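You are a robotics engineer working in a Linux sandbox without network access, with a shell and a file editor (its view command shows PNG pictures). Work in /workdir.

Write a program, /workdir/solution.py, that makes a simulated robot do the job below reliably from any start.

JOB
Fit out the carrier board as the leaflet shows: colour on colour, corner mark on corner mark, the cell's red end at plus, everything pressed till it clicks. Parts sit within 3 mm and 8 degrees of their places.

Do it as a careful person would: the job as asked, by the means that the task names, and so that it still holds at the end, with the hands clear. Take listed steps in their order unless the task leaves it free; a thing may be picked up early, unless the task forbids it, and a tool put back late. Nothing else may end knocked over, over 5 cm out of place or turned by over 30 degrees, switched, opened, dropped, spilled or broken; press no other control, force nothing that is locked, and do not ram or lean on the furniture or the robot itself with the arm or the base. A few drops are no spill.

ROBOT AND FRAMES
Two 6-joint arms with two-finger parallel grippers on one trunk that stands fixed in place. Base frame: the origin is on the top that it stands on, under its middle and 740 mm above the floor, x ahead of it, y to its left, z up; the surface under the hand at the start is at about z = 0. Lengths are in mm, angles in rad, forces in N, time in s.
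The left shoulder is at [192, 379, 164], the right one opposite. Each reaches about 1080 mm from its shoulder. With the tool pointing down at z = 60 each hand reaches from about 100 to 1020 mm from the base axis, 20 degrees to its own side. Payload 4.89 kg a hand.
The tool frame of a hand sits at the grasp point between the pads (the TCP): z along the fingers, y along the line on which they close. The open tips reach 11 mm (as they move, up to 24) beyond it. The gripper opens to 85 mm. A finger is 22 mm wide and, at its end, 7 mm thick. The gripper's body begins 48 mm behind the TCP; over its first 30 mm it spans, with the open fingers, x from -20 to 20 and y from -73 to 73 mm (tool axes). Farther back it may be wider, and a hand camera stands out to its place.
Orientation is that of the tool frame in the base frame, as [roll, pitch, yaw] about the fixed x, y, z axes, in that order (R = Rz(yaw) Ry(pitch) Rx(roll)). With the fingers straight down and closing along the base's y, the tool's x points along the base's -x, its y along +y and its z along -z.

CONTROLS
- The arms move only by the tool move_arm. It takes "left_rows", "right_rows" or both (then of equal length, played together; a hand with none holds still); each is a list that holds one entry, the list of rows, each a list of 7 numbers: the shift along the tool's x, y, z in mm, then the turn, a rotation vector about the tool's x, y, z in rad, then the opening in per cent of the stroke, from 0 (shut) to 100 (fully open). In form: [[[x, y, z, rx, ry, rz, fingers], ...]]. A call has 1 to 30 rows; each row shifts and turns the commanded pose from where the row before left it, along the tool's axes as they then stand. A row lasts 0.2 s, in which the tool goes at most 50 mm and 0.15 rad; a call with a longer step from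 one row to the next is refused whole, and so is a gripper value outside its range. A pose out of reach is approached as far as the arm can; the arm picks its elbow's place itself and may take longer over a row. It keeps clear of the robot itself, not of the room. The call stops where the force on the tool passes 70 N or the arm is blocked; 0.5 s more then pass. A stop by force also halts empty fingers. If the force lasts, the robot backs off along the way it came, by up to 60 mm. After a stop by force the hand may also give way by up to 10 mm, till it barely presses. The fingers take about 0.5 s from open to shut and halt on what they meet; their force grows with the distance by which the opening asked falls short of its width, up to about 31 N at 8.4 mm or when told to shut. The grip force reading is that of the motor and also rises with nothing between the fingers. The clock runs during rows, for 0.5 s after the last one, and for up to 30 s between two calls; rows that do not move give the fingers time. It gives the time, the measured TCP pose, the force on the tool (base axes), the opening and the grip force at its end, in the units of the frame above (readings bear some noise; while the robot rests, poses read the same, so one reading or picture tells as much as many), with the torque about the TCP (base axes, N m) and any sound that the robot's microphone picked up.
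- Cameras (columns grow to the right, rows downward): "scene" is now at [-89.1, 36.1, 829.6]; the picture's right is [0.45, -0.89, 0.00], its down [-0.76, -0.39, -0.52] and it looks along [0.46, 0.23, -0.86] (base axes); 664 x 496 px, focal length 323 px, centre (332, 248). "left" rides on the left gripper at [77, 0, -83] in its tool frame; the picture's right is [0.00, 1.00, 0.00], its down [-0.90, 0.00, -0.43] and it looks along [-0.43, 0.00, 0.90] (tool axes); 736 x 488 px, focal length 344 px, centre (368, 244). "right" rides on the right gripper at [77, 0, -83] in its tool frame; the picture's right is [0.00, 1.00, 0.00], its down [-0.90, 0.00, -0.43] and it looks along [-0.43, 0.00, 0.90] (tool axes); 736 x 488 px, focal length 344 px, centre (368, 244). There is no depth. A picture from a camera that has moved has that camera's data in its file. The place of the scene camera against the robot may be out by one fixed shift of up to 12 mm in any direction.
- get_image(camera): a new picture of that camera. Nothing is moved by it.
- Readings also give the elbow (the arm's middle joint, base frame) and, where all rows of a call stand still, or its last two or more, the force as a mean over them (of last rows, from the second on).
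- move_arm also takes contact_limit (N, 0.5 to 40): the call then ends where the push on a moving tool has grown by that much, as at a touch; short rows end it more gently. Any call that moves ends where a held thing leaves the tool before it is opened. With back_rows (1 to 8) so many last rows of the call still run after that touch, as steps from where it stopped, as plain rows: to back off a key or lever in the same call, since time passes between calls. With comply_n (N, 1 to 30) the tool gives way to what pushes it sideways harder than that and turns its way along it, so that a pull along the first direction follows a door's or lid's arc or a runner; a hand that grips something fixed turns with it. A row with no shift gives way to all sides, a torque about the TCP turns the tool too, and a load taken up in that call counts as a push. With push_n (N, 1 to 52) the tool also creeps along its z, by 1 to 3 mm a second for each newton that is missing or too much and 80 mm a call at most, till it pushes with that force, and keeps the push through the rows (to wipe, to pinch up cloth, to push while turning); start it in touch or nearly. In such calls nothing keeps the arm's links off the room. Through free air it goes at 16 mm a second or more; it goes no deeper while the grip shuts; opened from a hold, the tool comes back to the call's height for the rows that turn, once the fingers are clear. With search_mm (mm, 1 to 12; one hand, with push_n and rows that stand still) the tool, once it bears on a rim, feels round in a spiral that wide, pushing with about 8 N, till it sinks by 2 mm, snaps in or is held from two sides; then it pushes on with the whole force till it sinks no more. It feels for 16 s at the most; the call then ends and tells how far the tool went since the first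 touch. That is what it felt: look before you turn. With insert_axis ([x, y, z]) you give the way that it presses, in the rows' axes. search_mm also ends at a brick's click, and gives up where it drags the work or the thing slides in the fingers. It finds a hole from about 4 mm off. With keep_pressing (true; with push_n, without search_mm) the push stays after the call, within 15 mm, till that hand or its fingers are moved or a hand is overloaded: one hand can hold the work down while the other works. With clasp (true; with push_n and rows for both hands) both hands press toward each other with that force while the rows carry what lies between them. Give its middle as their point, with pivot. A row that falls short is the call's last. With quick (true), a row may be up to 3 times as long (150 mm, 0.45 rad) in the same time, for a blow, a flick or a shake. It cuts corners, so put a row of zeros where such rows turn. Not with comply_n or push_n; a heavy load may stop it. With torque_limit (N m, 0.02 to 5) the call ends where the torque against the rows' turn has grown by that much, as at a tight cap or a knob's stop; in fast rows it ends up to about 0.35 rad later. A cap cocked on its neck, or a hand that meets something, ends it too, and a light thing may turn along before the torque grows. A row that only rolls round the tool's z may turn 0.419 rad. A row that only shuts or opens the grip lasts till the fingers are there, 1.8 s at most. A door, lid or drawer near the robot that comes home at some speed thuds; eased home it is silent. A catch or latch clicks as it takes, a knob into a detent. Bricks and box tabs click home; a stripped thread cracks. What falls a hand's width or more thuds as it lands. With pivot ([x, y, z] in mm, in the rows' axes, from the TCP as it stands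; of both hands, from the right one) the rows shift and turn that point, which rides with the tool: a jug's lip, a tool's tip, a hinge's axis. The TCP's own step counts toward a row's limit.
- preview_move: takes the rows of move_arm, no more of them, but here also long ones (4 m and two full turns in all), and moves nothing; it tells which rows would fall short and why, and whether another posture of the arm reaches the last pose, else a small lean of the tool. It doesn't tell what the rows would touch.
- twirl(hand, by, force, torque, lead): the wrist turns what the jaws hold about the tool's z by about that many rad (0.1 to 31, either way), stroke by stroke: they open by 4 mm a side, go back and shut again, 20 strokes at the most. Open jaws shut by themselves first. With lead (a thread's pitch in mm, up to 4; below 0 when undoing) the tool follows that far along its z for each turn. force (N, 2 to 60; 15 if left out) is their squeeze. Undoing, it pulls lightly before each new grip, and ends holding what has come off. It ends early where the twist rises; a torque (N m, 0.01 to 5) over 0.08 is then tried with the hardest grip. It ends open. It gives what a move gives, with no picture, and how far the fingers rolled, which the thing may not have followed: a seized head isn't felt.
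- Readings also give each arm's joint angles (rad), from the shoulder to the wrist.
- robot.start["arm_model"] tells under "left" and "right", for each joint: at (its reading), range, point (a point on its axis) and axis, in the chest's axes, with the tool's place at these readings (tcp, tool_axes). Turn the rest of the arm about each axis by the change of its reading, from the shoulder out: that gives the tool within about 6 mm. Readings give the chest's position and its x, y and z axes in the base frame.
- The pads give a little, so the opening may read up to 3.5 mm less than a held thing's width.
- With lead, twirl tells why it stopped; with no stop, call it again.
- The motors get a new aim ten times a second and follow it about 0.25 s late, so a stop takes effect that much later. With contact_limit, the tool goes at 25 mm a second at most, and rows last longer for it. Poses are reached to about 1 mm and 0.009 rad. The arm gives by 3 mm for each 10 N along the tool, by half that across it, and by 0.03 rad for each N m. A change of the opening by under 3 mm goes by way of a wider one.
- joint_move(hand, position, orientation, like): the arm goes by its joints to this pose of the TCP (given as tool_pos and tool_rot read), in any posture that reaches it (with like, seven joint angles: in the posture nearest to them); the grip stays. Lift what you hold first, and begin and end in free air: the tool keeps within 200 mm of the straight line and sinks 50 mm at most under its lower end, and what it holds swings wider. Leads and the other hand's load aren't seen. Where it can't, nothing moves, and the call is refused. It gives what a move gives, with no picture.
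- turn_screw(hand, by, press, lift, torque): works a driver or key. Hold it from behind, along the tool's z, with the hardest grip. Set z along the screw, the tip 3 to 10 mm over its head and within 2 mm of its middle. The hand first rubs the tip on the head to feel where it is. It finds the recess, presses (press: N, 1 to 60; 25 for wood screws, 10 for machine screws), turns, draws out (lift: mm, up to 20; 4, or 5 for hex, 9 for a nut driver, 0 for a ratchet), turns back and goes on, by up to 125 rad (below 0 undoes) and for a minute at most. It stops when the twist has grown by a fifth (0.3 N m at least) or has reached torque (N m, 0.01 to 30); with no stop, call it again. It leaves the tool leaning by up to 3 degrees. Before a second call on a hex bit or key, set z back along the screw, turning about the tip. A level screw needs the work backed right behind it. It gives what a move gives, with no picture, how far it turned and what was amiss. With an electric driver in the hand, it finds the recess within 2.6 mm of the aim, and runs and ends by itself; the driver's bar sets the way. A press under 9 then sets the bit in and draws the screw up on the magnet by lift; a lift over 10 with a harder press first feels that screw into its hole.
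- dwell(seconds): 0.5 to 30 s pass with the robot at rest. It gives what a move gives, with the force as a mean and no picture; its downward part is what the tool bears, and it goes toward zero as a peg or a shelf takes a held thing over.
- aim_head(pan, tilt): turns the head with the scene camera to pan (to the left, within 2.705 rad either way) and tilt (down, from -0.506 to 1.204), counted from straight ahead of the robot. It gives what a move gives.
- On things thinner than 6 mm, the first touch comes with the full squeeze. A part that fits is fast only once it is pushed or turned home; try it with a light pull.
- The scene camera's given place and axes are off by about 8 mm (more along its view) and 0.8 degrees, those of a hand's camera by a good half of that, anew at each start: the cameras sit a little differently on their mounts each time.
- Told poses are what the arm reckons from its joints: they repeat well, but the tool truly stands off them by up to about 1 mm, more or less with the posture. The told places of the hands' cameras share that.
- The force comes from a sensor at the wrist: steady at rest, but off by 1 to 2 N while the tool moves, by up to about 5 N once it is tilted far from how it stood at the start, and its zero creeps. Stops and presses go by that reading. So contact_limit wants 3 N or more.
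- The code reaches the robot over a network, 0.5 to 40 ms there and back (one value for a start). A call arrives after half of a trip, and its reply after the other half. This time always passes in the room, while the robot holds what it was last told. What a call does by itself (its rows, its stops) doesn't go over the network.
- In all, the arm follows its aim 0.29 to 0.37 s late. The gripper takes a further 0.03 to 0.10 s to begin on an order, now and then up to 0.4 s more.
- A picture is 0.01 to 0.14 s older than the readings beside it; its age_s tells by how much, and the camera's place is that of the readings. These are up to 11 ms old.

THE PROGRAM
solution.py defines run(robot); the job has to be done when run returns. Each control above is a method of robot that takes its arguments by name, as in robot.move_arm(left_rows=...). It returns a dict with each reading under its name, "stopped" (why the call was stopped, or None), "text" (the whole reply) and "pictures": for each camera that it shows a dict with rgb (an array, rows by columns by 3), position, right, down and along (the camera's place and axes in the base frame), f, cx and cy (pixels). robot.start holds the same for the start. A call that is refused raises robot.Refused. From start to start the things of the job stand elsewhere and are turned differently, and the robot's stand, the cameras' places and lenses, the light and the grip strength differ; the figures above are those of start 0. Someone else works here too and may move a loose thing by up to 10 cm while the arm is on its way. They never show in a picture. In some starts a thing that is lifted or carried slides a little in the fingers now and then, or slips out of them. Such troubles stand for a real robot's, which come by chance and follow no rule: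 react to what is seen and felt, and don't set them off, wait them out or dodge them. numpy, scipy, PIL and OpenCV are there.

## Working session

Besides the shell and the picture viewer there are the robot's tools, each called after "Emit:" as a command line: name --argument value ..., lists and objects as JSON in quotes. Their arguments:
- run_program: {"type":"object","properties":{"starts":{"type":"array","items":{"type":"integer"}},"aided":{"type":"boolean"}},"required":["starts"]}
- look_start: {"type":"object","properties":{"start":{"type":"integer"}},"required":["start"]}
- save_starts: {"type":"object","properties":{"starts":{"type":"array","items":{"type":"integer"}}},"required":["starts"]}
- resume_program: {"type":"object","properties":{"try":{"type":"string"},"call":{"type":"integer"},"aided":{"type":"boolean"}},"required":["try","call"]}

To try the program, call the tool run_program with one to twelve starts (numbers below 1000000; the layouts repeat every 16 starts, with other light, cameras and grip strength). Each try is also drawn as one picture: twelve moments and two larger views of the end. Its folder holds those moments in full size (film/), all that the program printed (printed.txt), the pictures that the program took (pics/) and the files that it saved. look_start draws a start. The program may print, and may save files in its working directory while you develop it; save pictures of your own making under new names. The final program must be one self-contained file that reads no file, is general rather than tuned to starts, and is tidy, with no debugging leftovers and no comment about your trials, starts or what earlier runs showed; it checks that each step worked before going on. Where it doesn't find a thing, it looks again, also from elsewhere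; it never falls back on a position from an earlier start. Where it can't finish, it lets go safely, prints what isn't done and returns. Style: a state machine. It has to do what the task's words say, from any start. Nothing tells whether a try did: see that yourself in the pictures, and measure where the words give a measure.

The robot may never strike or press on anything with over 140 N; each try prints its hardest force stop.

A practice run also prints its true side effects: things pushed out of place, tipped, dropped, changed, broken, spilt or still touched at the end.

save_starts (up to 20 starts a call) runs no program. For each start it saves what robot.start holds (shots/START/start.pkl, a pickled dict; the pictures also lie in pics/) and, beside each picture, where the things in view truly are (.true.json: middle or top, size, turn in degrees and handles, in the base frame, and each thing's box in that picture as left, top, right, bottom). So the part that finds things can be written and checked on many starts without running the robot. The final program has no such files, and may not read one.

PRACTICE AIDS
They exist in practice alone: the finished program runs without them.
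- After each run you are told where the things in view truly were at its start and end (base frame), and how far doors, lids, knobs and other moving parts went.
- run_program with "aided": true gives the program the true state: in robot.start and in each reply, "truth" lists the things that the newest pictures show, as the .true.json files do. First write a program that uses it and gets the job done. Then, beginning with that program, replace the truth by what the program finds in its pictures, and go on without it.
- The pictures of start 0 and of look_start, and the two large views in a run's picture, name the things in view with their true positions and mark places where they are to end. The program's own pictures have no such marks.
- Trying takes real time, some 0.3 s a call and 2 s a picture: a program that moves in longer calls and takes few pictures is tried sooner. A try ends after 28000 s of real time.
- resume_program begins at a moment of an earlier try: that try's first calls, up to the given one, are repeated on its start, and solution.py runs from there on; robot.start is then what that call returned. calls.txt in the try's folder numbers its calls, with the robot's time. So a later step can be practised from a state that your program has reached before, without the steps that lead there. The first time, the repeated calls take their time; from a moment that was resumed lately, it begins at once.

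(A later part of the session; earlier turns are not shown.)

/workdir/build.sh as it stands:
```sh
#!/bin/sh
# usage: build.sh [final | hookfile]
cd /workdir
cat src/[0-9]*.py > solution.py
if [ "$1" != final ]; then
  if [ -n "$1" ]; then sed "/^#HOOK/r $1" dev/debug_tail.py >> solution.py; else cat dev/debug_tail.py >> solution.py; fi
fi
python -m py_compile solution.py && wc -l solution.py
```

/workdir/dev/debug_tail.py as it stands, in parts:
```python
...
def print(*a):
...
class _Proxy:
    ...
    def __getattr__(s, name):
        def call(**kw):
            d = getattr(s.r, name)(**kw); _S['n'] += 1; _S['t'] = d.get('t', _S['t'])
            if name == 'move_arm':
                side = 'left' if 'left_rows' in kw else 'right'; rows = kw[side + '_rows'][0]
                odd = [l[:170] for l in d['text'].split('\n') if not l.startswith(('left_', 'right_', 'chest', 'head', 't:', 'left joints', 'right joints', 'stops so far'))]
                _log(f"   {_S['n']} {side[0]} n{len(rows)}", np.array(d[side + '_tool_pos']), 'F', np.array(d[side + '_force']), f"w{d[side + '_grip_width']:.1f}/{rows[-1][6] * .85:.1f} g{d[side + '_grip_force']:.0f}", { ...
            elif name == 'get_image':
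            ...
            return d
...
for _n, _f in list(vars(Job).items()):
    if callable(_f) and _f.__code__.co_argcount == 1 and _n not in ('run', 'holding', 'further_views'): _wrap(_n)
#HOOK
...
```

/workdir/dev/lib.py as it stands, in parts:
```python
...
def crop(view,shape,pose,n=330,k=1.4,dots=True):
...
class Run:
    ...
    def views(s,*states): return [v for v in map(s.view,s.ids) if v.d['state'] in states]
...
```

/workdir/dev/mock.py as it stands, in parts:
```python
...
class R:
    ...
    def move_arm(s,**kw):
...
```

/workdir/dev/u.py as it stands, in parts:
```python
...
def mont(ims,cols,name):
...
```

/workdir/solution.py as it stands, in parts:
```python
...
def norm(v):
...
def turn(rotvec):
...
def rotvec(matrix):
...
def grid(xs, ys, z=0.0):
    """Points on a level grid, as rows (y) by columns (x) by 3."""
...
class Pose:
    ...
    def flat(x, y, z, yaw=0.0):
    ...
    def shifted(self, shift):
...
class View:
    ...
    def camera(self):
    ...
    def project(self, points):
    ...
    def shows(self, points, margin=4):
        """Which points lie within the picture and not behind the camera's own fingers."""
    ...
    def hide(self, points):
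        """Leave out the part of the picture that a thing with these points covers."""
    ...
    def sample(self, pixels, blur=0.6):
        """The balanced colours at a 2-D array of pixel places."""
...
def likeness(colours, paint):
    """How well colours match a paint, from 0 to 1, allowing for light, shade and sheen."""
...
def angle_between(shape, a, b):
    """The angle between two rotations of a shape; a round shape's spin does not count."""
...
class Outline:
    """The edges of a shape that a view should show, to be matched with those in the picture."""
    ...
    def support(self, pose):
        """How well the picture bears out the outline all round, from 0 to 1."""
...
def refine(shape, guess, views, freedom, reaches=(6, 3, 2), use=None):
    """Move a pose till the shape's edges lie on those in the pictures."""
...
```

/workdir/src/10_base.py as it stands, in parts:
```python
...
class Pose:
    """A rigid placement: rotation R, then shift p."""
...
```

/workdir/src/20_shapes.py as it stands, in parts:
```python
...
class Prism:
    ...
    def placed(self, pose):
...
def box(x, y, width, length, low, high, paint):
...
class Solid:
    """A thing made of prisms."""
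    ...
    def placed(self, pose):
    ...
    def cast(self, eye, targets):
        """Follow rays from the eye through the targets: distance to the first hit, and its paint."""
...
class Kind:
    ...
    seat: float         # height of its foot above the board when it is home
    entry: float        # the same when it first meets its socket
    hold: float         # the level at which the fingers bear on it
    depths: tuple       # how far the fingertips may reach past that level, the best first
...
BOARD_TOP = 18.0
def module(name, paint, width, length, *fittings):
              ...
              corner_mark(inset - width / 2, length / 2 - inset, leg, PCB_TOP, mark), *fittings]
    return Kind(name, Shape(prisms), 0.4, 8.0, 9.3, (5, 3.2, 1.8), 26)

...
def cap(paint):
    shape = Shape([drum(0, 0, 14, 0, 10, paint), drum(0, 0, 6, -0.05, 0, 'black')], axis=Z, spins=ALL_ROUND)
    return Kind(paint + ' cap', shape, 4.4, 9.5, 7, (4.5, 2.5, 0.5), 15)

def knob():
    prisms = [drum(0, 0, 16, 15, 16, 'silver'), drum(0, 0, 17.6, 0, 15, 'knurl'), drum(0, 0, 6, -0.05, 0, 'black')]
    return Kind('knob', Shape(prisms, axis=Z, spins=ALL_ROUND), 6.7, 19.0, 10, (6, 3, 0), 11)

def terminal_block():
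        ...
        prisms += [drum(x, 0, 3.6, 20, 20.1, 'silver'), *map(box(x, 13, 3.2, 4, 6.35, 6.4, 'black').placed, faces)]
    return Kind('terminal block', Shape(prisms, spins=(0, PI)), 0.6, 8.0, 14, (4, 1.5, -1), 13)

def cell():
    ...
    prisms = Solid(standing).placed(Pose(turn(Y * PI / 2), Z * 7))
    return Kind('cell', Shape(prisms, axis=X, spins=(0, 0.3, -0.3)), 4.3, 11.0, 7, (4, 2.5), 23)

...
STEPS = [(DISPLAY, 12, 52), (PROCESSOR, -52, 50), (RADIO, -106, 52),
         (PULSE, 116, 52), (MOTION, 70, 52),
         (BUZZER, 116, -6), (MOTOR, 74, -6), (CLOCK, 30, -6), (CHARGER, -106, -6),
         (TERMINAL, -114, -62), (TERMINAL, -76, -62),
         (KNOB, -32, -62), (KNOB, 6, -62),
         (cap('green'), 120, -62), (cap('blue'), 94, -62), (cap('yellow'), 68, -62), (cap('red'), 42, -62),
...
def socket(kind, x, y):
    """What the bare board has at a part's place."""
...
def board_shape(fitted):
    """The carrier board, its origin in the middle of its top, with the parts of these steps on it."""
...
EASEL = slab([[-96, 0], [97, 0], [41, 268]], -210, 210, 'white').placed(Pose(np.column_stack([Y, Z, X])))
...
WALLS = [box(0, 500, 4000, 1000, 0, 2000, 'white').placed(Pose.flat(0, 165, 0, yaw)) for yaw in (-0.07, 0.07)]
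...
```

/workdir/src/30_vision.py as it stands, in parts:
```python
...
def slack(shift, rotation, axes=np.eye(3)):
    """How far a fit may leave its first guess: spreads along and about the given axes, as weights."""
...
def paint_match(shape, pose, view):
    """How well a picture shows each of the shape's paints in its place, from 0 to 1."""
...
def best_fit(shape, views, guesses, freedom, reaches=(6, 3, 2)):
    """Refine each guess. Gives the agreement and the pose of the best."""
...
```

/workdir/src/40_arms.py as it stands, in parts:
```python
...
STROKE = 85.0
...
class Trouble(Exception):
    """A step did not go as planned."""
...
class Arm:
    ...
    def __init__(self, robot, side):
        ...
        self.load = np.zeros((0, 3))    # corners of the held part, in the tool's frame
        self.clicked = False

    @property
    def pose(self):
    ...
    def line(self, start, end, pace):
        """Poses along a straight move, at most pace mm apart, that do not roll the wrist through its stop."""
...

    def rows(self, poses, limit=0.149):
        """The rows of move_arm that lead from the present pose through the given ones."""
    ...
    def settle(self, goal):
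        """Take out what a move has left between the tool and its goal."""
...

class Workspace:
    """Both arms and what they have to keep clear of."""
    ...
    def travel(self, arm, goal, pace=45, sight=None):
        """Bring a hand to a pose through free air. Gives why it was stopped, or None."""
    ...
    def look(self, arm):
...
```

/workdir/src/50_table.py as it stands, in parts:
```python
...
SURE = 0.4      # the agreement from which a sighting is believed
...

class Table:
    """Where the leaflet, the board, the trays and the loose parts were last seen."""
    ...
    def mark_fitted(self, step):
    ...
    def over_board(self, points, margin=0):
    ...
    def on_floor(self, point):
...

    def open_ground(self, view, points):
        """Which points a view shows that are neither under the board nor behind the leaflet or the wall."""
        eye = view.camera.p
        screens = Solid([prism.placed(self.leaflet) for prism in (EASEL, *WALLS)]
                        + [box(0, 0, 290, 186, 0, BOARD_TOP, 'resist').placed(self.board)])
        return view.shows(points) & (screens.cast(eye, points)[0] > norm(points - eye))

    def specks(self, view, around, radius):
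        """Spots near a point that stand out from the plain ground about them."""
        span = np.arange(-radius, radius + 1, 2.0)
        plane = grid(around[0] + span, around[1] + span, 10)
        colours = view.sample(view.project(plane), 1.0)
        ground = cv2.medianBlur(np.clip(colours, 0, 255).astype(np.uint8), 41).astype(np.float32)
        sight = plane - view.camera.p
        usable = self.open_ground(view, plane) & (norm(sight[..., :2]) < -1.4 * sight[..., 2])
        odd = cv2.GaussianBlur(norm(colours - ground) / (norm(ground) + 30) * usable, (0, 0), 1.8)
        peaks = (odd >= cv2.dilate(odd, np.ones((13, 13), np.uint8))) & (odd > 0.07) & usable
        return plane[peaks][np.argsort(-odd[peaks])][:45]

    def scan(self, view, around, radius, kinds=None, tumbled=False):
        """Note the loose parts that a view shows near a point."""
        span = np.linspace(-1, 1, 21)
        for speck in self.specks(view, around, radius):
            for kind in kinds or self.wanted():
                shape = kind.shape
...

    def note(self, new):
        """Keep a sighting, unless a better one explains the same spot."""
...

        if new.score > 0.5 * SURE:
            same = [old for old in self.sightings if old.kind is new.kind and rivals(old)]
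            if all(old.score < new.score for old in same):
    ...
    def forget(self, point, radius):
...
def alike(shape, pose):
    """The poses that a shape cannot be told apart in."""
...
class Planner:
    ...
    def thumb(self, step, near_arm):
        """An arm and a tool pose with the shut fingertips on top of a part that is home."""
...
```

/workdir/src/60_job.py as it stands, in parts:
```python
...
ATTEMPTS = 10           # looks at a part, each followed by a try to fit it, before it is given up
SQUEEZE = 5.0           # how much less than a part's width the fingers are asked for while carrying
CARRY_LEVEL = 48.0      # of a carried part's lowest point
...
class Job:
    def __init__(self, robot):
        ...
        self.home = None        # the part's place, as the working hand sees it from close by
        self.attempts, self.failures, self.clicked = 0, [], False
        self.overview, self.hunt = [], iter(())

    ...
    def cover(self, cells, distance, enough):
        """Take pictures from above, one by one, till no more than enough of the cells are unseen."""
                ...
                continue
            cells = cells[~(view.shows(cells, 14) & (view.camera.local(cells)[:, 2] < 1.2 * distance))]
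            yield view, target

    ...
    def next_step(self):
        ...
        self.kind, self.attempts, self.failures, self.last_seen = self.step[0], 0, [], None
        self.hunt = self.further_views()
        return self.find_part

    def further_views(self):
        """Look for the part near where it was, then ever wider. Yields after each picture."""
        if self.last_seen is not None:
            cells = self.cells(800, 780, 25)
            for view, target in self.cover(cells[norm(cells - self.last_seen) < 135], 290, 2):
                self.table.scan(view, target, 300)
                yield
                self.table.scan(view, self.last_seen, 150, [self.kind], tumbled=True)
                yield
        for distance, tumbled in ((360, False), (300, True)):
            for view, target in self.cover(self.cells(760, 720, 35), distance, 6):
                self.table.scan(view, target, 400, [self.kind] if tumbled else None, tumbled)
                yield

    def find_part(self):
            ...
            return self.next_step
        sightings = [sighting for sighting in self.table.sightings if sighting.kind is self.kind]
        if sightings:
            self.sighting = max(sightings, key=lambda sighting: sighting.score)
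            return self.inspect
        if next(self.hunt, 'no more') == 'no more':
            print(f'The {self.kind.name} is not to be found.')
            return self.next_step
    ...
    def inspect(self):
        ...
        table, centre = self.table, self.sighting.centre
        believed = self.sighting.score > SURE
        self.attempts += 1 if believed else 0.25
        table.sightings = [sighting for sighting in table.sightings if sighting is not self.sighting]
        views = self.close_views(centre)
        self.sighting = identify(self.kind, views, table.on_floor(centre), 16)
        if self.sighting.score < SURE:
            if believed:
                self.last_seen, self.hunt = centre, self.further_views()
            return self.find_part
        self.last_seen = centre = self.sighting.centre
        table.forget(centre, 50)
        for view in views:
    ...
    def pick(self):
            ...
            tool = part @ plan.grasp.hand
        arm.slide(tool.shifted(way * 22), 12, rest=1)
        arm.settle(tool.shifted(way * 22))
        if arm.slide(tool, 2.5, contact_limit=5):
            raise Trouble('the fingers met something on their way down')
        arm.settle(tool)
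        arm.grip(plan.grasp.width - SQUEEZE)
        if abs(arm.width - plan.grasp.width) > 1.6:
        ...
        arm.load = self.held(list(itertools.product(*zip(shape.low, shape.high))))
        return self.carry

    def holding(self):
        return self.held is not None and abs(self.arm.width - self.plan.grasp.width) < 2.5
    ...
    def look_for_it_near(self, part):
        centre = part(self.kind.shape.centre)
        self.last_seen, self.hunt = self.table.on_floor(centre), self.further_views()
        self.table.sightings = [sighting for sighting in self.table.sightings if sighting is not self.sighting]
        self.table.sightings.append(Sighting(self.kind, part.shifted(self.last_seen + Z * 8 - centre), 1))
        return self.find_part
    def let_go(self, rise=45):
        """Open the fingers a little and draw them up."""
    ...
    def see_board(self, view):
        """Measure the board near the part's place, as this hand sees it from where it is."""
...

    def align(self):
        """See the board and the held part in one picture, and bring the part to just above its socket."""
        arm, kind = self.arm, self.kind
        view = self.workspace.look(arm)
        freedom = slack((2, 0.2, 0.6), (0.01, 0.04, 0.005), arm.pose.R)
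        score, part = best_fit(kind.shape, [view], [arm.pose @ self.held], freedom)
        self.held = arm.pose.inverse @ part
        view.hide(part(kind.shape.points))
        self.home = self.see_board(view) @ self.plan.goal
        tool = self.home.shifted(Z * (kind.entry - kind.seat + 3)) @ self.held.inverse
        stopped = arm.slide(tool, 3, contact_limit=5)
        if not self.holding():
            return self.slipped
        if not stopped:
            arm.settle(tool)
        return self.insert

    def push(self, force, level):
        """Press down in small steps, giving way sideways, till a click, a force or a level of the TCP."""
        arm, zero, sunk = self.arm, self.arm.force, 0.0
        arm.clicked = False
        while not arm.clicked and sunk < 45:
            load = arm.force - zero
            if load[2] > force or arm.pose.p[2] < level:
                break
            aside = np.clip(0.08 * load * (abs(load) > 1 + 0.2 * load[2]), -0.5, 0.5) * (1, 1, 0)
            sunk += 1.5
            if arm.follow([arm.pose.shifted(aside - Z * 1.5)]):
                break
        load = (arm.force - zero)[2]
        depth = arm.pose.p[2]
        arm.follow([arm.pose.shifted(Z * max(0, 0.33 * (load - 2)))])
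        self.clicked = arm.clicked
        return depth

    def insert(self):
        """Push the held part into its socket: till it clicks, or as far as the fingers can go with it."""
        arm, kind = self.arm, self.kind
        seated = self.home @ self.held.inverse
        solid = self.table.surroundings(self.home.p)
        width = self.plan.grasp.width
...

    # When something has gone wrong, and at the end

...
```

```bash
cd /workdir && grep -h 'MAP\|push_n\|=align\|=check' runs/014*/log.txt | sed 's/  */ /g; s/ home.*//; s/False//' | cut -c1-190
```

```text
 =align score=0.49 <[ 437.6 -172.9 47.7] y-89.2 t0.2> ERR [ 0.6 0.1 -0.4] yaw -0.2 truetilt 0 moved [ 0.4 -0.1 0.2] [-0. 0.4 -0. ]
MAP pulse sensor (0, 0) [0.2 0.2] [ 0.1 0.2 -0.2] -> [-0. 0.4 5.3] F [-0.4 0.7 0.8] 
MAP pulse sensor (0.7, 0) [ 0.6 -0.3] [ 0.1 0.2 -0.2] -> [-0. -0.2 5.3] F [-1.4 0.6 -1. ] 
MAP pulse sensor (-0.7, 0) [ 0.3 -0.1] [-0.4 -0.3 0.3] -> [-0.3 0.1 5.5] F [-0.3 0.5 1. ] 
MAP pulse sensor (0, 0.7) [-0.2 0.6] [ 0.1 0.2 -0.3] -> [0. 0.7 5.4] F [0.1 0.8 0.1] 
MAP pulse sensor (0, -0.7) [ 0.1 -0.7] [0.2 0.1 0.3] -> [ 0.1 -0.7 5.6] F [ 0.5 -0. 0.3] 
MAP pulse sensor (1.4, 0) [ 1.7 -0.6] [-0.3 -0.1 -0.3] -> [ 0.2 -0.6 5.4] F [-0.8 0.3 1.1] 
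MAP pulse sensor (-1.4, 0) [0.4 0.4] [-0.2 -0.2 0.1] -> [0. 0.5 5.4] F [-0.4 0.8 0.6] 
MAP pulse sensor (0, 1.4) [0. 1.] [-0.2 -0.2 0.1] -> [-0.1 1.4 5.3] F [0.3 0.9 0.7] 
MAP pulse sensor (0, -1.4) [-0. -1.2] [ 0.3 0.3 -0.3] -> [ 0.5 -1.4 5.4] F [-0.1 0.6 0.7] 
MAP pulse sensor (2.1, 0) [ 1.5 -0.5] [-0.2 -0.2 0.1] -> [ 0.7 -0.6 7.6] F [ 0.3 -0.6 0.2] 
MAP pulse sensor (-2.1, 0) [-1. -0.2] [-0.4 0.2 0.1] -> [-0.2 0.1 7.2] F [0.2 0.7 0.2] 
MAP pulse sensor (0, 2.1) [-1.2 2. ] [ 0.1 -0.3 0.1] -> [-1.2 2.2 6. ] F [-0.1 -0.5 0.9] 
MAP pulse sensor (0, -2.1) [ 0.6 -2.6] [ 0.1 0.3 -0.3] -> [ 0.7 -2.4 5.9] F [-0.2 0.3 1.2] 
 =align score=0.49 <[ 436.5 -173.3 43.4] y-88.9 t0.4> ERR [ 0.5 0.7 -0.7] yaw 0.1 truetilt 1 moved [0.2 0. 0.3] [ 0. -0.2 -0. ]
 72 r n9 [ 437.4 -173.7 48.5] F [-6.6 -2.4 24.9] w22.0/0.0 g22 {'push_n': 26}
MAP push pulse sensor [-0.3 0.4 1.3] [-6.6 -2.4 24.9]
 =check_seat score=0.56 rise=2.93 <[ 437.4 -174.1 21.2] y-89.1 t4.2> ERR [-0.1 -0.1 -0.8] yaw -0.1 truetilt 6 cpu 0.7
 =check_seat score=0.41 rise=-0.14 <[ 437.1 -174.1 18.5] y-88.8 t2.0> ERR [ 1.2 -0. -0. ] yaw 0.2 truetilt 1 cpu 0.6
 =align score=0.58 <[436.2 -70.4 47.5] y-88.7 t0.5> ERR [-1.7 -1.4 -0.8] yaw 0.3 truetilt 0 moved [-0.9 -0.4 0.2] [ 0.3 -0.2 -0.1]
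MAP display (0, 0) [-0.2 -0.8] [-0.1 0.1 -0.1] -> [ 0.7 -0.1 5.2] F [ 0.3 -0. 0.8] 
MAP display (0.7, 0) [-0.2 -0.1] [ 0.2 -0.5 -0.1] -> [ 0.7 -0.4 6.7] F [ 1.6 0.3 -0.2] 
MAP display (-0.7, 0) [-1.9 -0.3] [ 0.5 -0. 0.4] -> [-1.5 0. 5.7] F [-0.1 0.4 1. ] 
MAP display (0, 0.7) [-0.3 0.7] [ 0. 0.1 -0.1] -> [0.6 0.7 5.5] F [1. 0.1 0.5] 
MAP display (0, -0.7) [-1.1 -0.2] [ 0. 0.1 -0.1] -> [-0.1 -0. 5.3] F [3.3 1.2 0.2] 
MAP display (1.4, 0) [ 0.5 -0.1] [ 0.4 -0. -0.1] -> [ 0.2 -0.1 5.1] F [-0.7 0.8 0.2] 
MAP display (-1.4, 0) [-1.4 -0.2] [-0.1 0. 0.3] -> [ 0. -0.3 5.2] F [0.9 0.1 0.5] 
MAP display (0, 1.4) [-1. 1.3] [ 0.1 -0. 0.2] -> [-0.1 1.7 5.3] F [3.9 0.3 0.2] 
MAP display (0, -1.4) [-1.7 -1.6] [ 0.4 -0. -0.3] -> [-1.2 -1.2 4.5] F [1.1 3. 3.7] 
MAP display (2.1, 0) [ 1.5 -0.7] [-0.3 -0.1 -0.2] -> [ 0.8 -0.6 4.5] F [-3.4 -0. 1.3] 
MAP display (-2.1, 0) [-0.7 0.3] [-0. -0.1 0.3] -> [0.6 0.2 4.8] F [ 3.4 0.9 -0.5] 
MAP display (0, 2.1) [-1.4 2. ] [-0.1 0.5 -0.2] -> [-0.9 1.8 4.3] F [-0.2 -2. 3.8] 
MAP display (0, -2.1) [-0.4 -1.8] [ 0.4 -0.1 -0.2] -> [ 0.5 -1. 4.3] F [0.2 0.3 1. ] 
 =align score=0.60 <[431.4 -70.4 44.3] y-88.9 t1.0> ERR [-1.6 -1.3 -1.1] yaw 0.1 truetilt 1 moved [-1.3 -0.8 -0.1] [ 0.3 -1. 0. ]
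 137 l n9 [433.1 -69.8 41.7] F [-9.4 -0.8 25.7] w45.1/0.0 g20 {'push_n': 26}
MAP push display [ 0.3 -0.4 -3. ] [-9.4 -0.8 25.7]
 =check_seat score=0.65 rise=2.72 <[433.7 -70.3 21.7] y-89.3 t7.0> ERR [-2. -0.4 1.3] yaw -0.3 truetilt 10 cpu 0.6
 =check_seat score=0.69 rise=-0.55 <[433.2 -70.6 18.3] y-89.6 t0.6> ERR [-1.8 -0.6 0. ] yaw -0.6 truetilt 0 cpu 0.7
 =align score=0.73 <[318.7 53.6 49.4] y-89.4 t0.6> ERR [ 0.6 0.6 -1.7] yaw -0.4 truetilt 0 moved [ 0.7 -0.3 -0.6] [-0.3 0.6 0. ]
MAP terminal block (0, 0) [-0.5 -0.5] [-0.1 -0. 0.1] -> [-0.4 -0.2 3.6] F [ 0.4 -0.1 -0.2] 
MAP terminal block (0.7, 0) [ 1.2 -0.4] [0.4 0.4 0.1] -> [ 0.4 -0.3 1.9] F [-0.7 -0.1 0.4] 
MAP terminal block (-0.7, 0) [ 0.1 -0.3] [-0.1 -0. 0.1] -> [-0.7 0. 3.2] F [0.3 0.2 0.1] 
MAP terminal block (0, 0.7) [-0. 0.9] [-0. -0.2 -0.4] -> [-0.1 0.1 2.7] F [0. 0. 0.2] 
MAP terminal block (0, -0.7) [-0.1 -0.3] [-0.1 -0.1 0.1] -> [-0.1 -0.2 2.5] F [ 0.7 -0.1 -0.1] 
MAP terminal block (1.4, 0) [ 2. -0.2] [-0.1 -0.1 0.1] -> [ 0.2 -0.1 6. ] F [-2.2 -0.3 1.7] 
MAP terminal block (-1.4, 0) [ 0.3 -0.1] [-0.1 -0.1 0.1] -> [ 0.2 -0. 3.2] F [-0.1 -0.3 0.1] 
MAP terminal block (0, 1.4) [-0. 1.2] [-0.1 0.4 0.1] -> [-0.1 0.5 2.9] F [-1.2 -0.9 0.7] 
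MAP terminal block (0, -1.4) [-0.2 -1.2] [ 0.4 -0.1 0.1] -> [-0.1 -0.7 2.9] F [-0.5 2.5 1.3] 
MAP terminal block (2.1, 0) [ 2. -0.6] [-0.3 0. -0.2] -> [ 2. -0.7 7.8] F [-0.1 -0.3 1.9] 
MAP terminal block (-2.1, 0) [-2.3 -0.3] [ 0.3 0. -0.3] -> [-2.7 -0.2 8. ] F [0.3 0.2 1.2] 
MAP terminal block (0, 2.1) [0.6 2.3] [-0.2 0. 0.3] -> [0.4 2.1 8.1] F [0.4 0.5 1. ] 
MAP terminal block (0, -2.1) [ 0.2 -2.6] [ 0.1 0. -0.2] -> [ 0.1 -2.2 7.9] F [ 0.4 -0. 0.9] 
 =align score=0.72 <[317.8 53.8 42.5] y-89.1 t1.8> ERR [ 0.1 0.7 -1.7] yaw -0.1 truetilt 1 moved [ 0.5 0.1 -0.8] [-0.1 -1.2 0.1]
 206 r n9 [314.2 54.6 51.6] F [-12. -2.4 6.2] w20.6/0.0 g21 {'push_n': 13}
MAP push terminal block [-0.6 0.5 0.7] [-12. -2.4 6.2]
 =check_seat score=0.66 rise=1.38 <[318.7 54.5 19.3] y-88.9 t1.2> ERR [-0.1 0.6 -0.9] yaw 0.1 truetilt 0 cpu 0.7
 =align score=0.65 <[321.8 -26.5 49.5] y-29.2 t2.8> ERR [ 0.4 0.6 -1.9] yaw 0.0 truetilt 1 moved [-1.4 -0.4 -0.4] [0.1 3. 0. ]
MAP knob (0, 0) [ 0.1 -0. ] [ 0.1 -0.1 -0.2] -> [ 0. 0.2 13.7] F [-0.2 -0.3 0.4] 
MAP knob (0.7, 0) [ 0.4 -0.1] [-0.4 0.4 0.3] -> [ 0. -0.4 14.5] F [-1.3 2. 0.1] 
MAP knob (-0.7, 0) [-0.4 -0.8] [ 0.1 -0.1 -0.2] -> [-0.3 -0.4 13.5] F [ 0.6 0.3 -0.2] 
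MAP knob (0, 0.7) [-0.2 0.1] [ 0.1 -0.1 -0.2] -> [-0.2 -0. 14. ] F [ 0.1 -0. 0.6] 
MAP knob (0, -0.7) [-0.3 -0.4] [ 0.1 -0.2 0.3] -> [-0.2 -0.7 14.1] F [0.2 2.2 0.4] 
MAP knob (1.4, 0) [ 1.3 -1. ] [ 0.1 0.4 -0.1] -> [ 0.9 -0.1 15.5] F [-0.8 0.8 0.7] 
MAP knob (-1.4, 0) [-1.4 -0.1] [-0.2 -0. 0.2] -> [-1. -0. 15.7] F [ 1. -0. 1.] 
MAP knob (0, 1.4) [0. 1.] [ 0.1 -0.1 -0.2] -> [-0.2 -0. 13.6] F [1. 0.1 0.3] 
MAP knob (0, -1.4) [-0.1 -0.9] [ 0. 0. -0.1] -> [ 0. -0.6 13.8] F [0.1 1.4 0.7] 
MAP knob (2.1, 0) [ 1.4 -0.7] [ 0.1 0.1 -0.1] -> [ 0.9 -0.3 15.6] F [-0.4 0.8 2.9] 
MAP knob (-2.1, 0) [-1. -0.6] [-0.2 -0. 0.3] -> [-0.6 -0.2 15. ] F [ 1.1 -0.4 -0.3] 
MAP knob (0, 2.1) [-1.2 1.6] [-0.2 0.4 -0.1] -> [-0.9 1.2 16.5] F [ 0.3 -1.2 0.1] 
MAP knob (0, -2.1) [-0. -1.7] [ 0.3 0. -0.1] -> [ 0.2 -1.6 16.2] F [-0.2 0.3 -0.1] 
 =align score=0.68 <[319.9 -28.2 50.4] y-28.7 t1.9> ERR [ 0.7 0.9 -0.9] yaw 0.0 truetilt 1 moved [-0.8 -0.3 -0.8] [0.2 4.6 0. ]
 253 r n9 [322.1 -28.6 51.4] F [-2.4 -6.2 9.2] w17.5/0.0 g23 {'push_n': 11} heard: snap
MAP push knob [-0.5 -0.4 5.6] [-2.4 -6.2 9.2]
 =check_seat score=0.75 rise=0.23 <[320.5 -27.5 25.1] y-29.0 t1.1> ERR [ 0.4 0.6 -0.1] yaw 0.0 truetilt 0 cpu 0.9
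 =align score=0.53 <[ 323.6 -179.4 48.4] y-28.9 t0.6> ERR [ 0.7 0.6 -1.6] yaw 0.0 truetilt 1 moved [ 0.3 -0. 0.1] [-0. -0.5 -0. ]
MAP green cap (0, 0) [0. 0.2] [-0.2 -0.2 -0.2] -> [-0.3 -0.3 6.6] F [0. 0.5 0.5] 
MAP green cap (0.7, 0) [ 0.8 -0.1] [ 0.2 -0.1 -0.2] -> [ 0.8 -0.2 6.5] F [-0.5 -0.2 0.1] 
MAP green cap (-0.7, 0) [-0.2 -0.1] [-0.1 0.3 0.2] -> [-0.4 0.5 6.3] F [0. 0.5 0.2] 
MAP green cap (0, 0.7) [-0.1 0.1] [-0.1 -0.3 0.2] -> [-0.2 0.3 6. ] F [0.2 0.1 0.8] 
MAP green cap (0, -0.7) [-0.1 -0.5] [-0. 0.1 -0.2] -> [-0.1 -0.1 6.2] F [-0. -0.2 0. ] 
MAP green cap (1.4, 0) [ 1.3 -0.5] [-0.1 -0.3 -0.2] -> [ 1.1 -0.5 6.4] F [-1. 0. 2.] 
MAP green cap (-1.4, 0) [-1.4 -0.6] [0. 0.2 0.2] -> [-1.3 0.1 6.2] F [ 0.5 -1.1 0.3] 
MAP green cap (0, 1.4) [-0.2 1.3] [-0. 0.1 -0.2] -> [-0.4 1.2 6.7] F [ 0.6 -1. 1.9] 
MAP green cap (0, -1.4) [ 0.4 -1.7] [-0.1 -0.3 0.2] -> [ 0.3 -1.4 6. ] F [-0.9 1.5 1.8] 
MAP green cap (2.1, 0) [ 2.4 -0.3] [ 0. 0.2 -0.2] -> [1.8 0.3 7.1] F [-0.5 -0.8 4.2] 
MAP green cap (-2.1, 0) [-1.5 -0.7] [-0.2 -0.1 0.1] -> [-1.1 -0.6 5.4] F [ 2. -1.3 -0.6] 
MAP green cap (0, 2.1) [-0.9 2.5] [-0.2 -0.1 0.1] -> [-1.1 3. 7.3] F [-0.5 0.1 3.7] 
MAP green cap (0, -2.1) [-0. -2.2] [0.4 0. 0.1] -> [ 0.2 -2.2 6.5] F [0. 0.9 3. ] 
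 =align score=0.54 <[ 322.5 -180.2 47.2] y-29.4 t0.8> ERR [ 0.6 0.8 -1.9] yaw 0.0 truetilt 1 moved [-0.1 0. 0.4] [-0. -1.2 -0. ]
 300 r n9 [ 321.9 -179.2 50.6] F [-7.5 -3.3 14.4] w14.0/0.0 g22 {'push_n': 15} heard: snap
MAP push green cap [-0.4 -0.7 2.4] [-7.5 -3.3 14.4]
 =check_seat score=0.52 rise=-1.67 <[ 323. -179.8 21.1] y-29.1 t0.2> ERR [ 1. 0.2 -2. ] yaw 0.0 truetilt 0 cpu 0.7
 =align score=0.52 <[375.9 -21.7 47.9] y-89.2 t2.7> ERR [ 0.9 -0.1 -0.2] yaw -0.2 truetilt 5 moved [ 0.5 -0.3 -0.6] [ 0. -2.6 0. ]
MAP cell (0, 0) [-0.1 0.5] [0.4 0.2 0.2] -> [0.2 0.3 9.4] F [ 0.3 0.5 -0.7] 
MAP cell (0.7, 0) [ 0.4 -0.2] [-0.1 -0.3 -0.2] -> [ 0.6 -0.1 9.2] F [-1. 0.5 -0.4] 
MAP cell (-0.7, 0) [-0.2 0.1] [-0.1 0.2 -0.3] -> [0.6 0.2 9.4] F [-0.1 0.4 0. ] 
MAP cell (0, 0.7) [-0.7 0.3] [-0.1 0.3 0.2] -> [0. 0.4 9.7] F [ 0.7 -0.4 0.5] 
MAP cell (0, -0.7) [-0.7 -0.7] [ 0.2 -0.2 0.2] -> [0.2 0. 9.2] F [-0.3 0.7 0. ] 
MAP cell (1.4, 0) [ 0.9 -0.7] [ 0.2 -0.2 -0.3] -> [ 0.3 -0.4 9.1] F [-1. 0.4 0.7] 
MAP cell (-1.4, 0) [-0.6 -0.3] [-0.2 0.3 -0.3] -> [-0. 0.1 9.4] F [ 0. 0.3 -0.3] 
MAP cell (0, 1.4) [-0.5 0.7] [-0.2 -0.2 0.2] -> [-0.2 0.5 9.7] F [1.2 0.5 0.5] 
MAP cell (0, -1.4) [-0.1 -1. ] [0.3 0.2 0.2] -> [ 0.1 -0.3 8.9] F [-0.7 1.6 0. ] 
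MAP cell (2.1, 0) [ 2.1 -0.6] [-0. -0.1 -0.3] -> [ 1.8 -0.6 10.2] F [ 0.8 0.2 -0.1] 
MAP cell (-2.1, 0) [-1.8 -0.1] [-0. -0.1 -0.3] -> [-1.6 -0.2 13.6] F [-0.3 0. -0.8] 
MAP cell (0, 2.1) [0.4 2.4] [-0.1 -0.1 0.2] -> [0.6 1.7 8.6] F [-0.3 -0.3 0.6] 
MAP cell (0, -2.1) [-0.5 -1.6] [-0.1 -0.1 0.2] -> [ 0.4 -0.7 8.3] F [-0.4 1.6 -0.7] 
 =align score=0.52 <[375.3 -20.2 48.8] y-89.4 t2.1> ERR [ 0.4 0.4 -0. ] yaw -0.4 truetilt 6 moved [ 0.3 -0.3 -1.7] [ 0. -4.2 0.1]
 347 r n9 [376.1 -19.4 47.3] F [-7. -4.5 23.8] w13.6/0.0 g21 {'push_n': 23} heard: snap
MAP push cell [0.2 0.2 2. ] [-7. -4.5 23.8]
 =check_seat score=0.70 rise=0.97 <[376.4 -20.9 23. ] y-89.1 t2.4> ERR [ 0.4 0.7 -0. ] yaw -0.1 truetilt 7 cpu 0.6
```

```bash
cd /workdir/dev; python - <<'EOF'
from data import *
r=Run('013');ims=[];seen=set()
for v in r.views('align'):
    st=v.d['step']
    if st in seen or st not in (0,3,5,7,9,11,13,14,15,17): continue
    seen.add(st);k=STEPS[st][0];tool=Pose(*v.d['tool']);p=tool@Pose(*v.d['held'])
    sc,q=best_fit(k.shape,[v],[p],slack((2,.2,.6),(.01,.04,.005),tool.R));print(k.name,round(sc,2),round(paint_match(k.shape,q,v),2),end='; ')
    v.rgb=v.rgb.copy();v.rgb[v.hidden>0,0]//=2
    ims.append(crop(v,k.shape,q,300,1.5))
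mont(ims,5,'a')
EOF
```

```text
display 0.6 0.84; pulse sensor 0.52 0.72; buzzer 0.3 0.43; clock 0.42 0.59; terminal block 0.72 0.86; knob 0.63 0.99; green cap 0.68 0.91; blue cap 0.15 0.25; yellow cap 0.16 0.27; cell 0.46 0.57; 
```

View /workdir/pics/a.png

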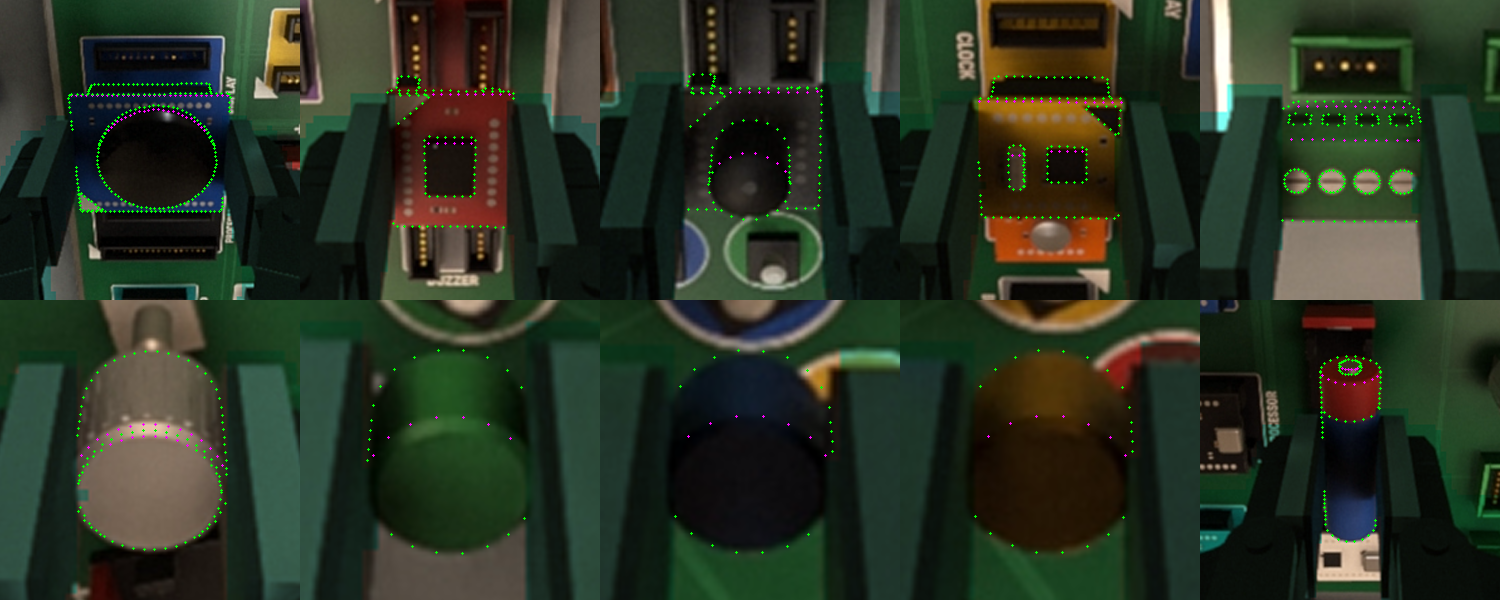

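```bash
cd /workdir && python - <<'EOF'
import re
def sub(s,a,b):
    assert a in s,a
    return s.replace(a,b)
s=open('src/20_shapes.py').read()
s=sub(s,'''    entry: float        # the same when it first meets its socket
''','''    started: float      # the same, at most, when it has been set into its socket but not pressed
    entry: float        # the same when it just clears its socket
''')
s=sub(s,"0.4, 8.0, 9.3, (5, 3.2, 1.8), 26)","0.4, 6.4, 8.0, 9.3, (5, 3.2, 1.8), 28)")
s=sub(s,"4.4, 9.5, 7, (4.5, 2.5, 0.5), 15)","4.4, 6.8, 9.5, 7, (4.5, 2.5, 0.5), 15)")
s=sub(s,"6.7, 19.0, 10, (6, 3, 0), 11)","6.7, 12.5, 19.0, 10, (6, 3, 0), 11)")
s=sub(s,"0.6, 8.0, 14, (4, 1.5, -1), 13)","0.6, 5.0, 8.0, 14, (4, 1.5, -1), 15)")
s=sub(s,"4.3, 11.0, 7, (4, 2.5), 23)","4.3, 11.0, 16.0, 7, (4, 2.5), 25)")
open('src/20_shapes.py','w').write(s)

s=open('src/40_arms.py').read()
s=sub(s,'''        self.clicked = False

''','''        self.aim = self.pose.p          # where the TCP has been told to be; it follows that in steps of 1 mm
        self.clicked = False

''')
a=s.index('    def rows(self');b=s.index('class Workspace')
s=s[:a]+'''    def rows(self, poses):
        """The rows of move_arm that lead from the present pose through the given ones."""
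        rows, before = [], Pose(self.pose.R, self.aim)
        for pose in poses:
            spin = rotvec(before.R.T @ pose.R)
            count = int(norm(spin) / 0.149) + 1
            for k in range(count):
                shift = (pose.p - before.p) / count @ before.R @ turn(spin * k / count)
                rows.append([*map(float, shift), *map(float, spin / count), float(self.opening / STROKE * 100)])
            before = pose
        return rows

    def follow(self, poses, rest=0, **options):
        """Move through poses, then rest for some rows. Gives why the move was stopped, or None."""
        rows, stopped = self.rows(poses + poses[-1:] * rest), None
        while rows and not stopped:
            self.reading, rows = self.robot.move_arm(**{self.side + '_rows': [rows[:30]]}, **options), rows[30:]
            self.clicked |= 'snap' in self.reading['text']
            stopped = self.reading['stopped'] or ('out of reach' if 'out of reach' in self.reading['text'] else None)
        off = self.pose.p - poses[-1].p
        self.aim = poses[-1].p + off * (1 if stopped or norm(off) > 1.3 else 0.35)
        return stopped

    def slide(self, goal, pace, **options):
        return self.follow(self.line(self.pose, goal, pace), **options)

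    def grip(self, opening):
        self.opening = float(np.clip(opening, 0, STROKE))
        self.follow([Pose(self.pose.R, self.aim)], rest=2)

    def press(self, force):
        """Bear straight down with a force, giving way to the sides."""
        self.follow([self.pose], rest=5, push_n=float(force), insert_axis=list(map(float, -self.pose.R[2])), **EXTRA)


EXTRA = {}


'''+s[b:]
open('src/40_arms.py','w').write(s)

s=open('src/50_table.py').read()
s=sub(s,'''        if new.score > 0.5 * SURE:
''','''        if new.score > 0.5 * SURE and self.is_loose(new):
''')
s=sub(s,'''    def note(self, new):''','''    def is_loose(self, sighting):
        """Whether a sighting can be of a loose part: not sunk in the board, nor one that is fitted already."""
        centre = self.board.local(sighting.centre)
        twins = [norm(centre[:2] - (x, y)) for kind, x, y in self.fitted if kind is sighting.kind]
        return min(twins, default=np.inf) > 14 and not (centre[2] < 1 and self.over_board(sighting.centre, -3))

    def note(self, new):''')
s=sub(s,'''    def open_ground(self, view, points):
        """Which points a view shows that are neither under the board nor behind the leaflet or the wall."""
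        eye = view.camera.p
        screens = Solid([prism.placed(self.leaflet) for prism in (EASEL, *WALLS)]
                        + [box(0, 0, 290, 186, 0, BOARD_TOP, 'resist').placed(self.board)])
        return view.shows(points) & (screens.cast(eye, points)[0] > norm(points - eye))

    def specks(self, view, around, radius):
        """Spots near a point that stand out from the plain ground about them."""
''','''    def open_ground(self, view, points):
        """Which points a view shows that are neither under the board nor behind the leaflet or the wall."""
        eye = view.camera.p
        screens = Solid([prism.placed(self.leaflet) for prism in (EASEL, *WALLS)]
                        + [box(0, 0, 290, 186, 0, BOARD_TOP, 'resist').placed(self.board)])
        return view.shows(points) & (screens.cast(eye, points)[0] > norm(points - eye))

    def blots(self, view):
        """Spots on the board that do not show the paint that belongs there."""
        local = grid(np.arange(-138, 139, 2.0), np.arange(-86, 87, 2.0), 8)
        plane, eye = self.board(local), self.board.local(view.camera.p)
        paints = np.array([self.board_shape.cast(eye, row)[1] for row in local])
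        colours, odd = view.sample(view.project(plane), 1.0), np.zeros(paints.shape)
        for paint in np.unique(self.board_shape.paint):
            odd[paints == paint] = 1 - likeness(colours[paints == paint], paint)
        return peaks(cv2.GaussianBlur(odd * view.shows(plane), (0, 0), 2), plane, 0.4)[:12]

    def specks(self, view, around, radius):
        """Spots near a point that stand out from the plain ground about them."""
''')
s=sub(s,'''        peaks = (odd >= cv2.dilate(odd, np.ones((13, 13), np.uint8))) & (odd > 0.07) & usable
        return plane[peaks][np.argsort(-odd[peaks])][:45]
''','''        return peaks(odd * usable, plane, 0.07)[:45]
''')
s=sub(s,'''class Table:''','''def peaks(values, plane, least):
    """The points of a grid at which the values peak, the highest first."""
    tops = (values >= cv2.dilate(values, np.ones((13, 13), np.uint8))) & (values > least)
    return plane[tops][np.argsort(-values[tops])]


class Table:''')
s=sub(s,'''        for speck in self.specks(view, around, radius):
''','''        blots = [blot for blot in self.blots(view) if norm(blot - around) < radius] if tumbled else []
        for speck in [*self.specks(view, around, radius), *blots]:
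''')
open('src/50_table.py','w').write(s)

s=open('src/60_job.py').read()
s=sub(s,'''        self.attempts, self.failures, self.clicked = 0, [], False
''','''        self.attempts, self.presses, self.failures, self.least = 0, 0, [], SURE
''')
s=sub(s,'''            cells = cells[~(view.shows(cells, 14) & (view.camera.local(cells)[:, 2] < 1.2 * distance))]
''','''            whole = view.shows(cells[:, None] + grid([-22, 22], [-22, 22]).reshape(-1, 3)).all(1)
            sight = cells - view.camera.p
            cells = cells[~(whole & (norm(sight[:, :2]) < -1.25 * sight[:, 2]))]
''')
s=sub(s,'''        self.hunt = self.further_views()
        return self.find_part

    def further_views(self):
        """Look for the part near where it was, then ever wider. Yields after each picture."""
        if self.last_seen is not None:
            cells = self.cells(800, 780, 25)
            for view, target in self.cover(cells[norm(cells - self.last_seen) < 135], 290, 2):
                self.table.scan(view, target, 300)
                yield
                self.table.scan(view, self.last_seen, 150, [self.kind], tumbled=True)
                yield
        for distance, tumbled in ((360, False), (300, True)):
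            for view, target in self.cover(self.cells(760, 720, 35), distance, 6):
                self.table.scan(view, target, 400, [self.kind] if tumbled else None, tumbled)
                yield
''','''        self.hunt, self.least = self.further_views(), SURE
        self.listen_anew()
        return self.find_part

    def further_views(self):
        """Look for the part near where it was, then ever wider. Yields the score that is now worth a close look."""
        if self.last_seen is not None:
            cells = self.cells(800, 780, 25)
            for view, target in self.cover(cells[norm(cells - self.last_seen) < 125], 280, 2):
                self.table.scan(view, target, 300)
                yield SURE
                self.table.scan(view, self.last_seen, 150, [self.kind], tumbled=True)
                yield SURE
            yield 0.75 * SURE
        for distance, tumbled in ((360, False), (300, True)):
            for view, target in self.cover(self.cells(700, 720, 35), distance, 6):
                self.table.scan(view, target, 400, [self.kind] if tumbled else None, tumbled)
                yield SURE
            yield 0.6 * SURE
''')
s=sub(s,'''        sightings = [sighting for sighting in self.table.sightings if sighting.kind is self.kind]
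        if sightings:
            self.sighting = max(sightings, key=lambda sighting: sighting.score)
            return self.inspect
        if next(self.hunt, 'no more') == 'no more':
''','''        sightings = [each for each in self.table.sightings if each.kind is self.kind and each.score > self.least]
        if sightings:
            self.sighting = max(sightings, key=lambda sighting: sighting.score)
            return self.inspect
        self.least = next(self.hunt, None)
        if self.least is None:
''')
s=sub(s,'''        believed = self.sighting.score > SURE
        self.attempts += 1 if believed else 0.25
''','''        believed = self.sighting.score > 1.25 * SURE
''')
s=sub(s,'''        if self.sighting.score < SURE:
            if believed:
                self.last_seen, self.hunt = centre, self.further_views()
            return self.find_part
        self.last_seen = centre = self.sighting.centre
''','''        if self.sighting.score < SURE or not table.is_loose(self.sighting):
            self.attempts += 0.2
            if believed and (self.last_seen is None or norm(self.last_seen - centre) < 25):
                self.last_seen, self.hunt, self.least = centre, self.further_views(), SURE
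            return self.find_part
        self.attempts += 1
        self.last_seen = centre = self.sighting.centre
        if self.in_socket(self.sighting.pose) and self.presses < PRESSES:
            return self.judge(self.sighting.pose)
''')
s=sub(s,'''        arm.slide(tool.shifted(way * 22), 12, rest=1)
        arm.settle(tool.shifted(way * 22))
''','''        arm.slide(tool.shifted(way * 22), 12, rest=1)
''')
s=sub(s,'''        arm.settle(tool)
        arm.grip(plan''','''        arm.grip(plan''')
s=sub(s,'''        return self.carry

''','''        self.table.forget(self.sighting.centre, 3)
        self.listen_anew()
        return self.carry

''')
s=sub(s,'''        self.last_seen, self.hunt = self.table.on_floor(centre), self.further_views()
        self.table.sightings = [sighting for sighting in self.table.sightings if sighting is not self.sighting]
''','''        self.last_seen = self.table.on_floor(centre)
''')
a=s.index('    def align(self)');b=s.index('    # When something has gone wrong')
s=s[:a]+'''    def align(self):
        """See the held part and the board in one picture."""
        arm, shape = self.arm, self.kind.shape
        view = self.workspace.look(arm)
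        freedom, fits = slack((2, 0.1, 0.8), (0.005, 0.04, 0.003), arm.pose.R), []
        for slip in (0, -3, 3, -6, 6):
            part = refine(shape, arm.pose @ self.held.shifted(X * slip), [view], freedom)
            fits.append((Outline(shape, part, view).support(part) - 0.01 * abs(slip), part))
        score, part = max(fits, key=lambda fit: fit[0])
        self.held = arm.pose.inverse @ part
        view.hide(part(shape.points))
        self.home = self.see_board(view) @ self.plan.goal
        return self.insert

    def insert(self):
        """Set the held part lightly into its socket. Where it lands on the rim, try again a little aside."""
        arm, kind = self.arm, self.kind
        seated = self.home @ self.held.inverse
        for aside in ((0, 0), (1.8, 0), (-1.8, 0), (0, 1.5), (0, -1.5), (3.4, 0), (-3.4, 0), (0, 0)):
            goal = seated.shifted(seated.R @ (*aside, 0) * (1, 1, 0))
            above = goal.shifted(Z * (kind.entry - kind.seat + 4))
            arm.follow([arm.pose.shifted(Z * max(0, above.p[2] - arm.pose.p[2])), above.shifted(Z * 5), above], rest=1)
            arm.slide(goal, 1.5, contact_limit=4)
            if not self.holding():
                return self.slipped
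            foot = kind.seat + arm.pose.p[2] - seated.p[2]
            if foot < kind.started or arm.clicked:
                break
        self.let_go()
        return self.check_seat

    def check_seat(self):
        """Look how the part sits in its socket."""
        kind, shape = self.kind, self.kind.shape
        view = self.workspace.look(self.arm)
        home = self.see_board(view) @ Pose.flat(*self.step[1:], kind.seat)
        guesses = [home.shifted(Z * rise) for rise in np.linspace(0, kind.started - kind.seat, 3)]
        score, part = best_fit(shape, [view], guesses, slack((0.15, 0.15, 3), (0.05, 0.05, 0.01)), (4, 2))
        return self.judge(part) if score > 0.7 * SURE and self.in_socket(part) else self.look_for_it_near(home)

    def in_socket(self, part):
        home, shape = self.table.board @ Pose.flat(*self.step[1:], 0), self.kind.shape
        askew = min(angle_between(shape, pose.R, home.R) for pose in alike(shape, part))
        return askew < 0.3 and norm((part.p - home.p)[:2]) < 4

    def listen_anew(self):
        self.presses = 0
        for arm in self.workspace.arms:
            arm.clicked = False

    def judge(self, part):
        """A part in its socket is home if it is seen to be down and has clicked, or no press moves it further."""
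        rise = part.p[2] - BOARD_TOP - self.kind.seat
        clicked = any(arm.clicked for arm in self.workspace.arms)
        if rise < 2.5 and (clicked or self.presses == PRESSES) or clicked and self.presses > 1:
            self.table.mark_fitted(self.step)
            return self.next_step
        return self.press if self.presses < PRESSES else self.look_for_it_near(part)

    def press(self):
        """Press the part home with the shut fingertips, harder each time."""
        kind = self.kind
        self.table.forget(self.table.board((*self.step[1:], 0)), 25)
        self.arm, tool = self.planner.thumb(self.step, self.arm)
        arm = self.arm
        arm.opening = 0
        if self.workspace.travel(arm, tool.shifted(Z * (kind.entry - kind.seat + 6)), 14):
            raise Trouble('the hand did not get above the part')
        arm.slide(tool, 2, contact_limit=4)
        arm.press(kind.push + 8 * self.presses)
        self.presses += 1
        arm.slide(tool.shifted(Z * 22), 10)
        arm.opening = 50
        arm.slide(tool.shifted(Z * 45), 12, rest=2)
        return self.check_seat

'''+s[b:]
s=sub(s,"SQUEEZE = 5.0 ","PRESSES = 3             # on a part that does not click, before it is taken out and set in anew\nSQUEEZE = 5.0 ")
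open('src/60_job.py','w').write(s)
s=open('dev/debug_tail.py').read()
s=sub(s,"('run', 'holding', 'further_views')","('run', 'holding', 'further_views', 'listen_anew')")
s=sub(s,"{k: v for k, v in kw.items() if 'rows' not in k}","{k: v for k, v in kw.items() if 'rows' not in k and 'axis' not in k}")
s=s.replace("truetilt","tt")
open('dev/debug_tail.py','w').write(s)
EOF
cat > dev/hook_comply.py <<'EOF'
_init = Job.__init__
def _i(self, r):
    _init(self, r)
    if r.start['truth'][0]['centre'][0] > 350: EXTRA['comply_n'] = 2
Job.__init__ = _i
EOF
./build.sh dev/hook_comply.py; python -m pyflakes solution.py 2>/dev/null | head
```

```text
1921 solution.py
```

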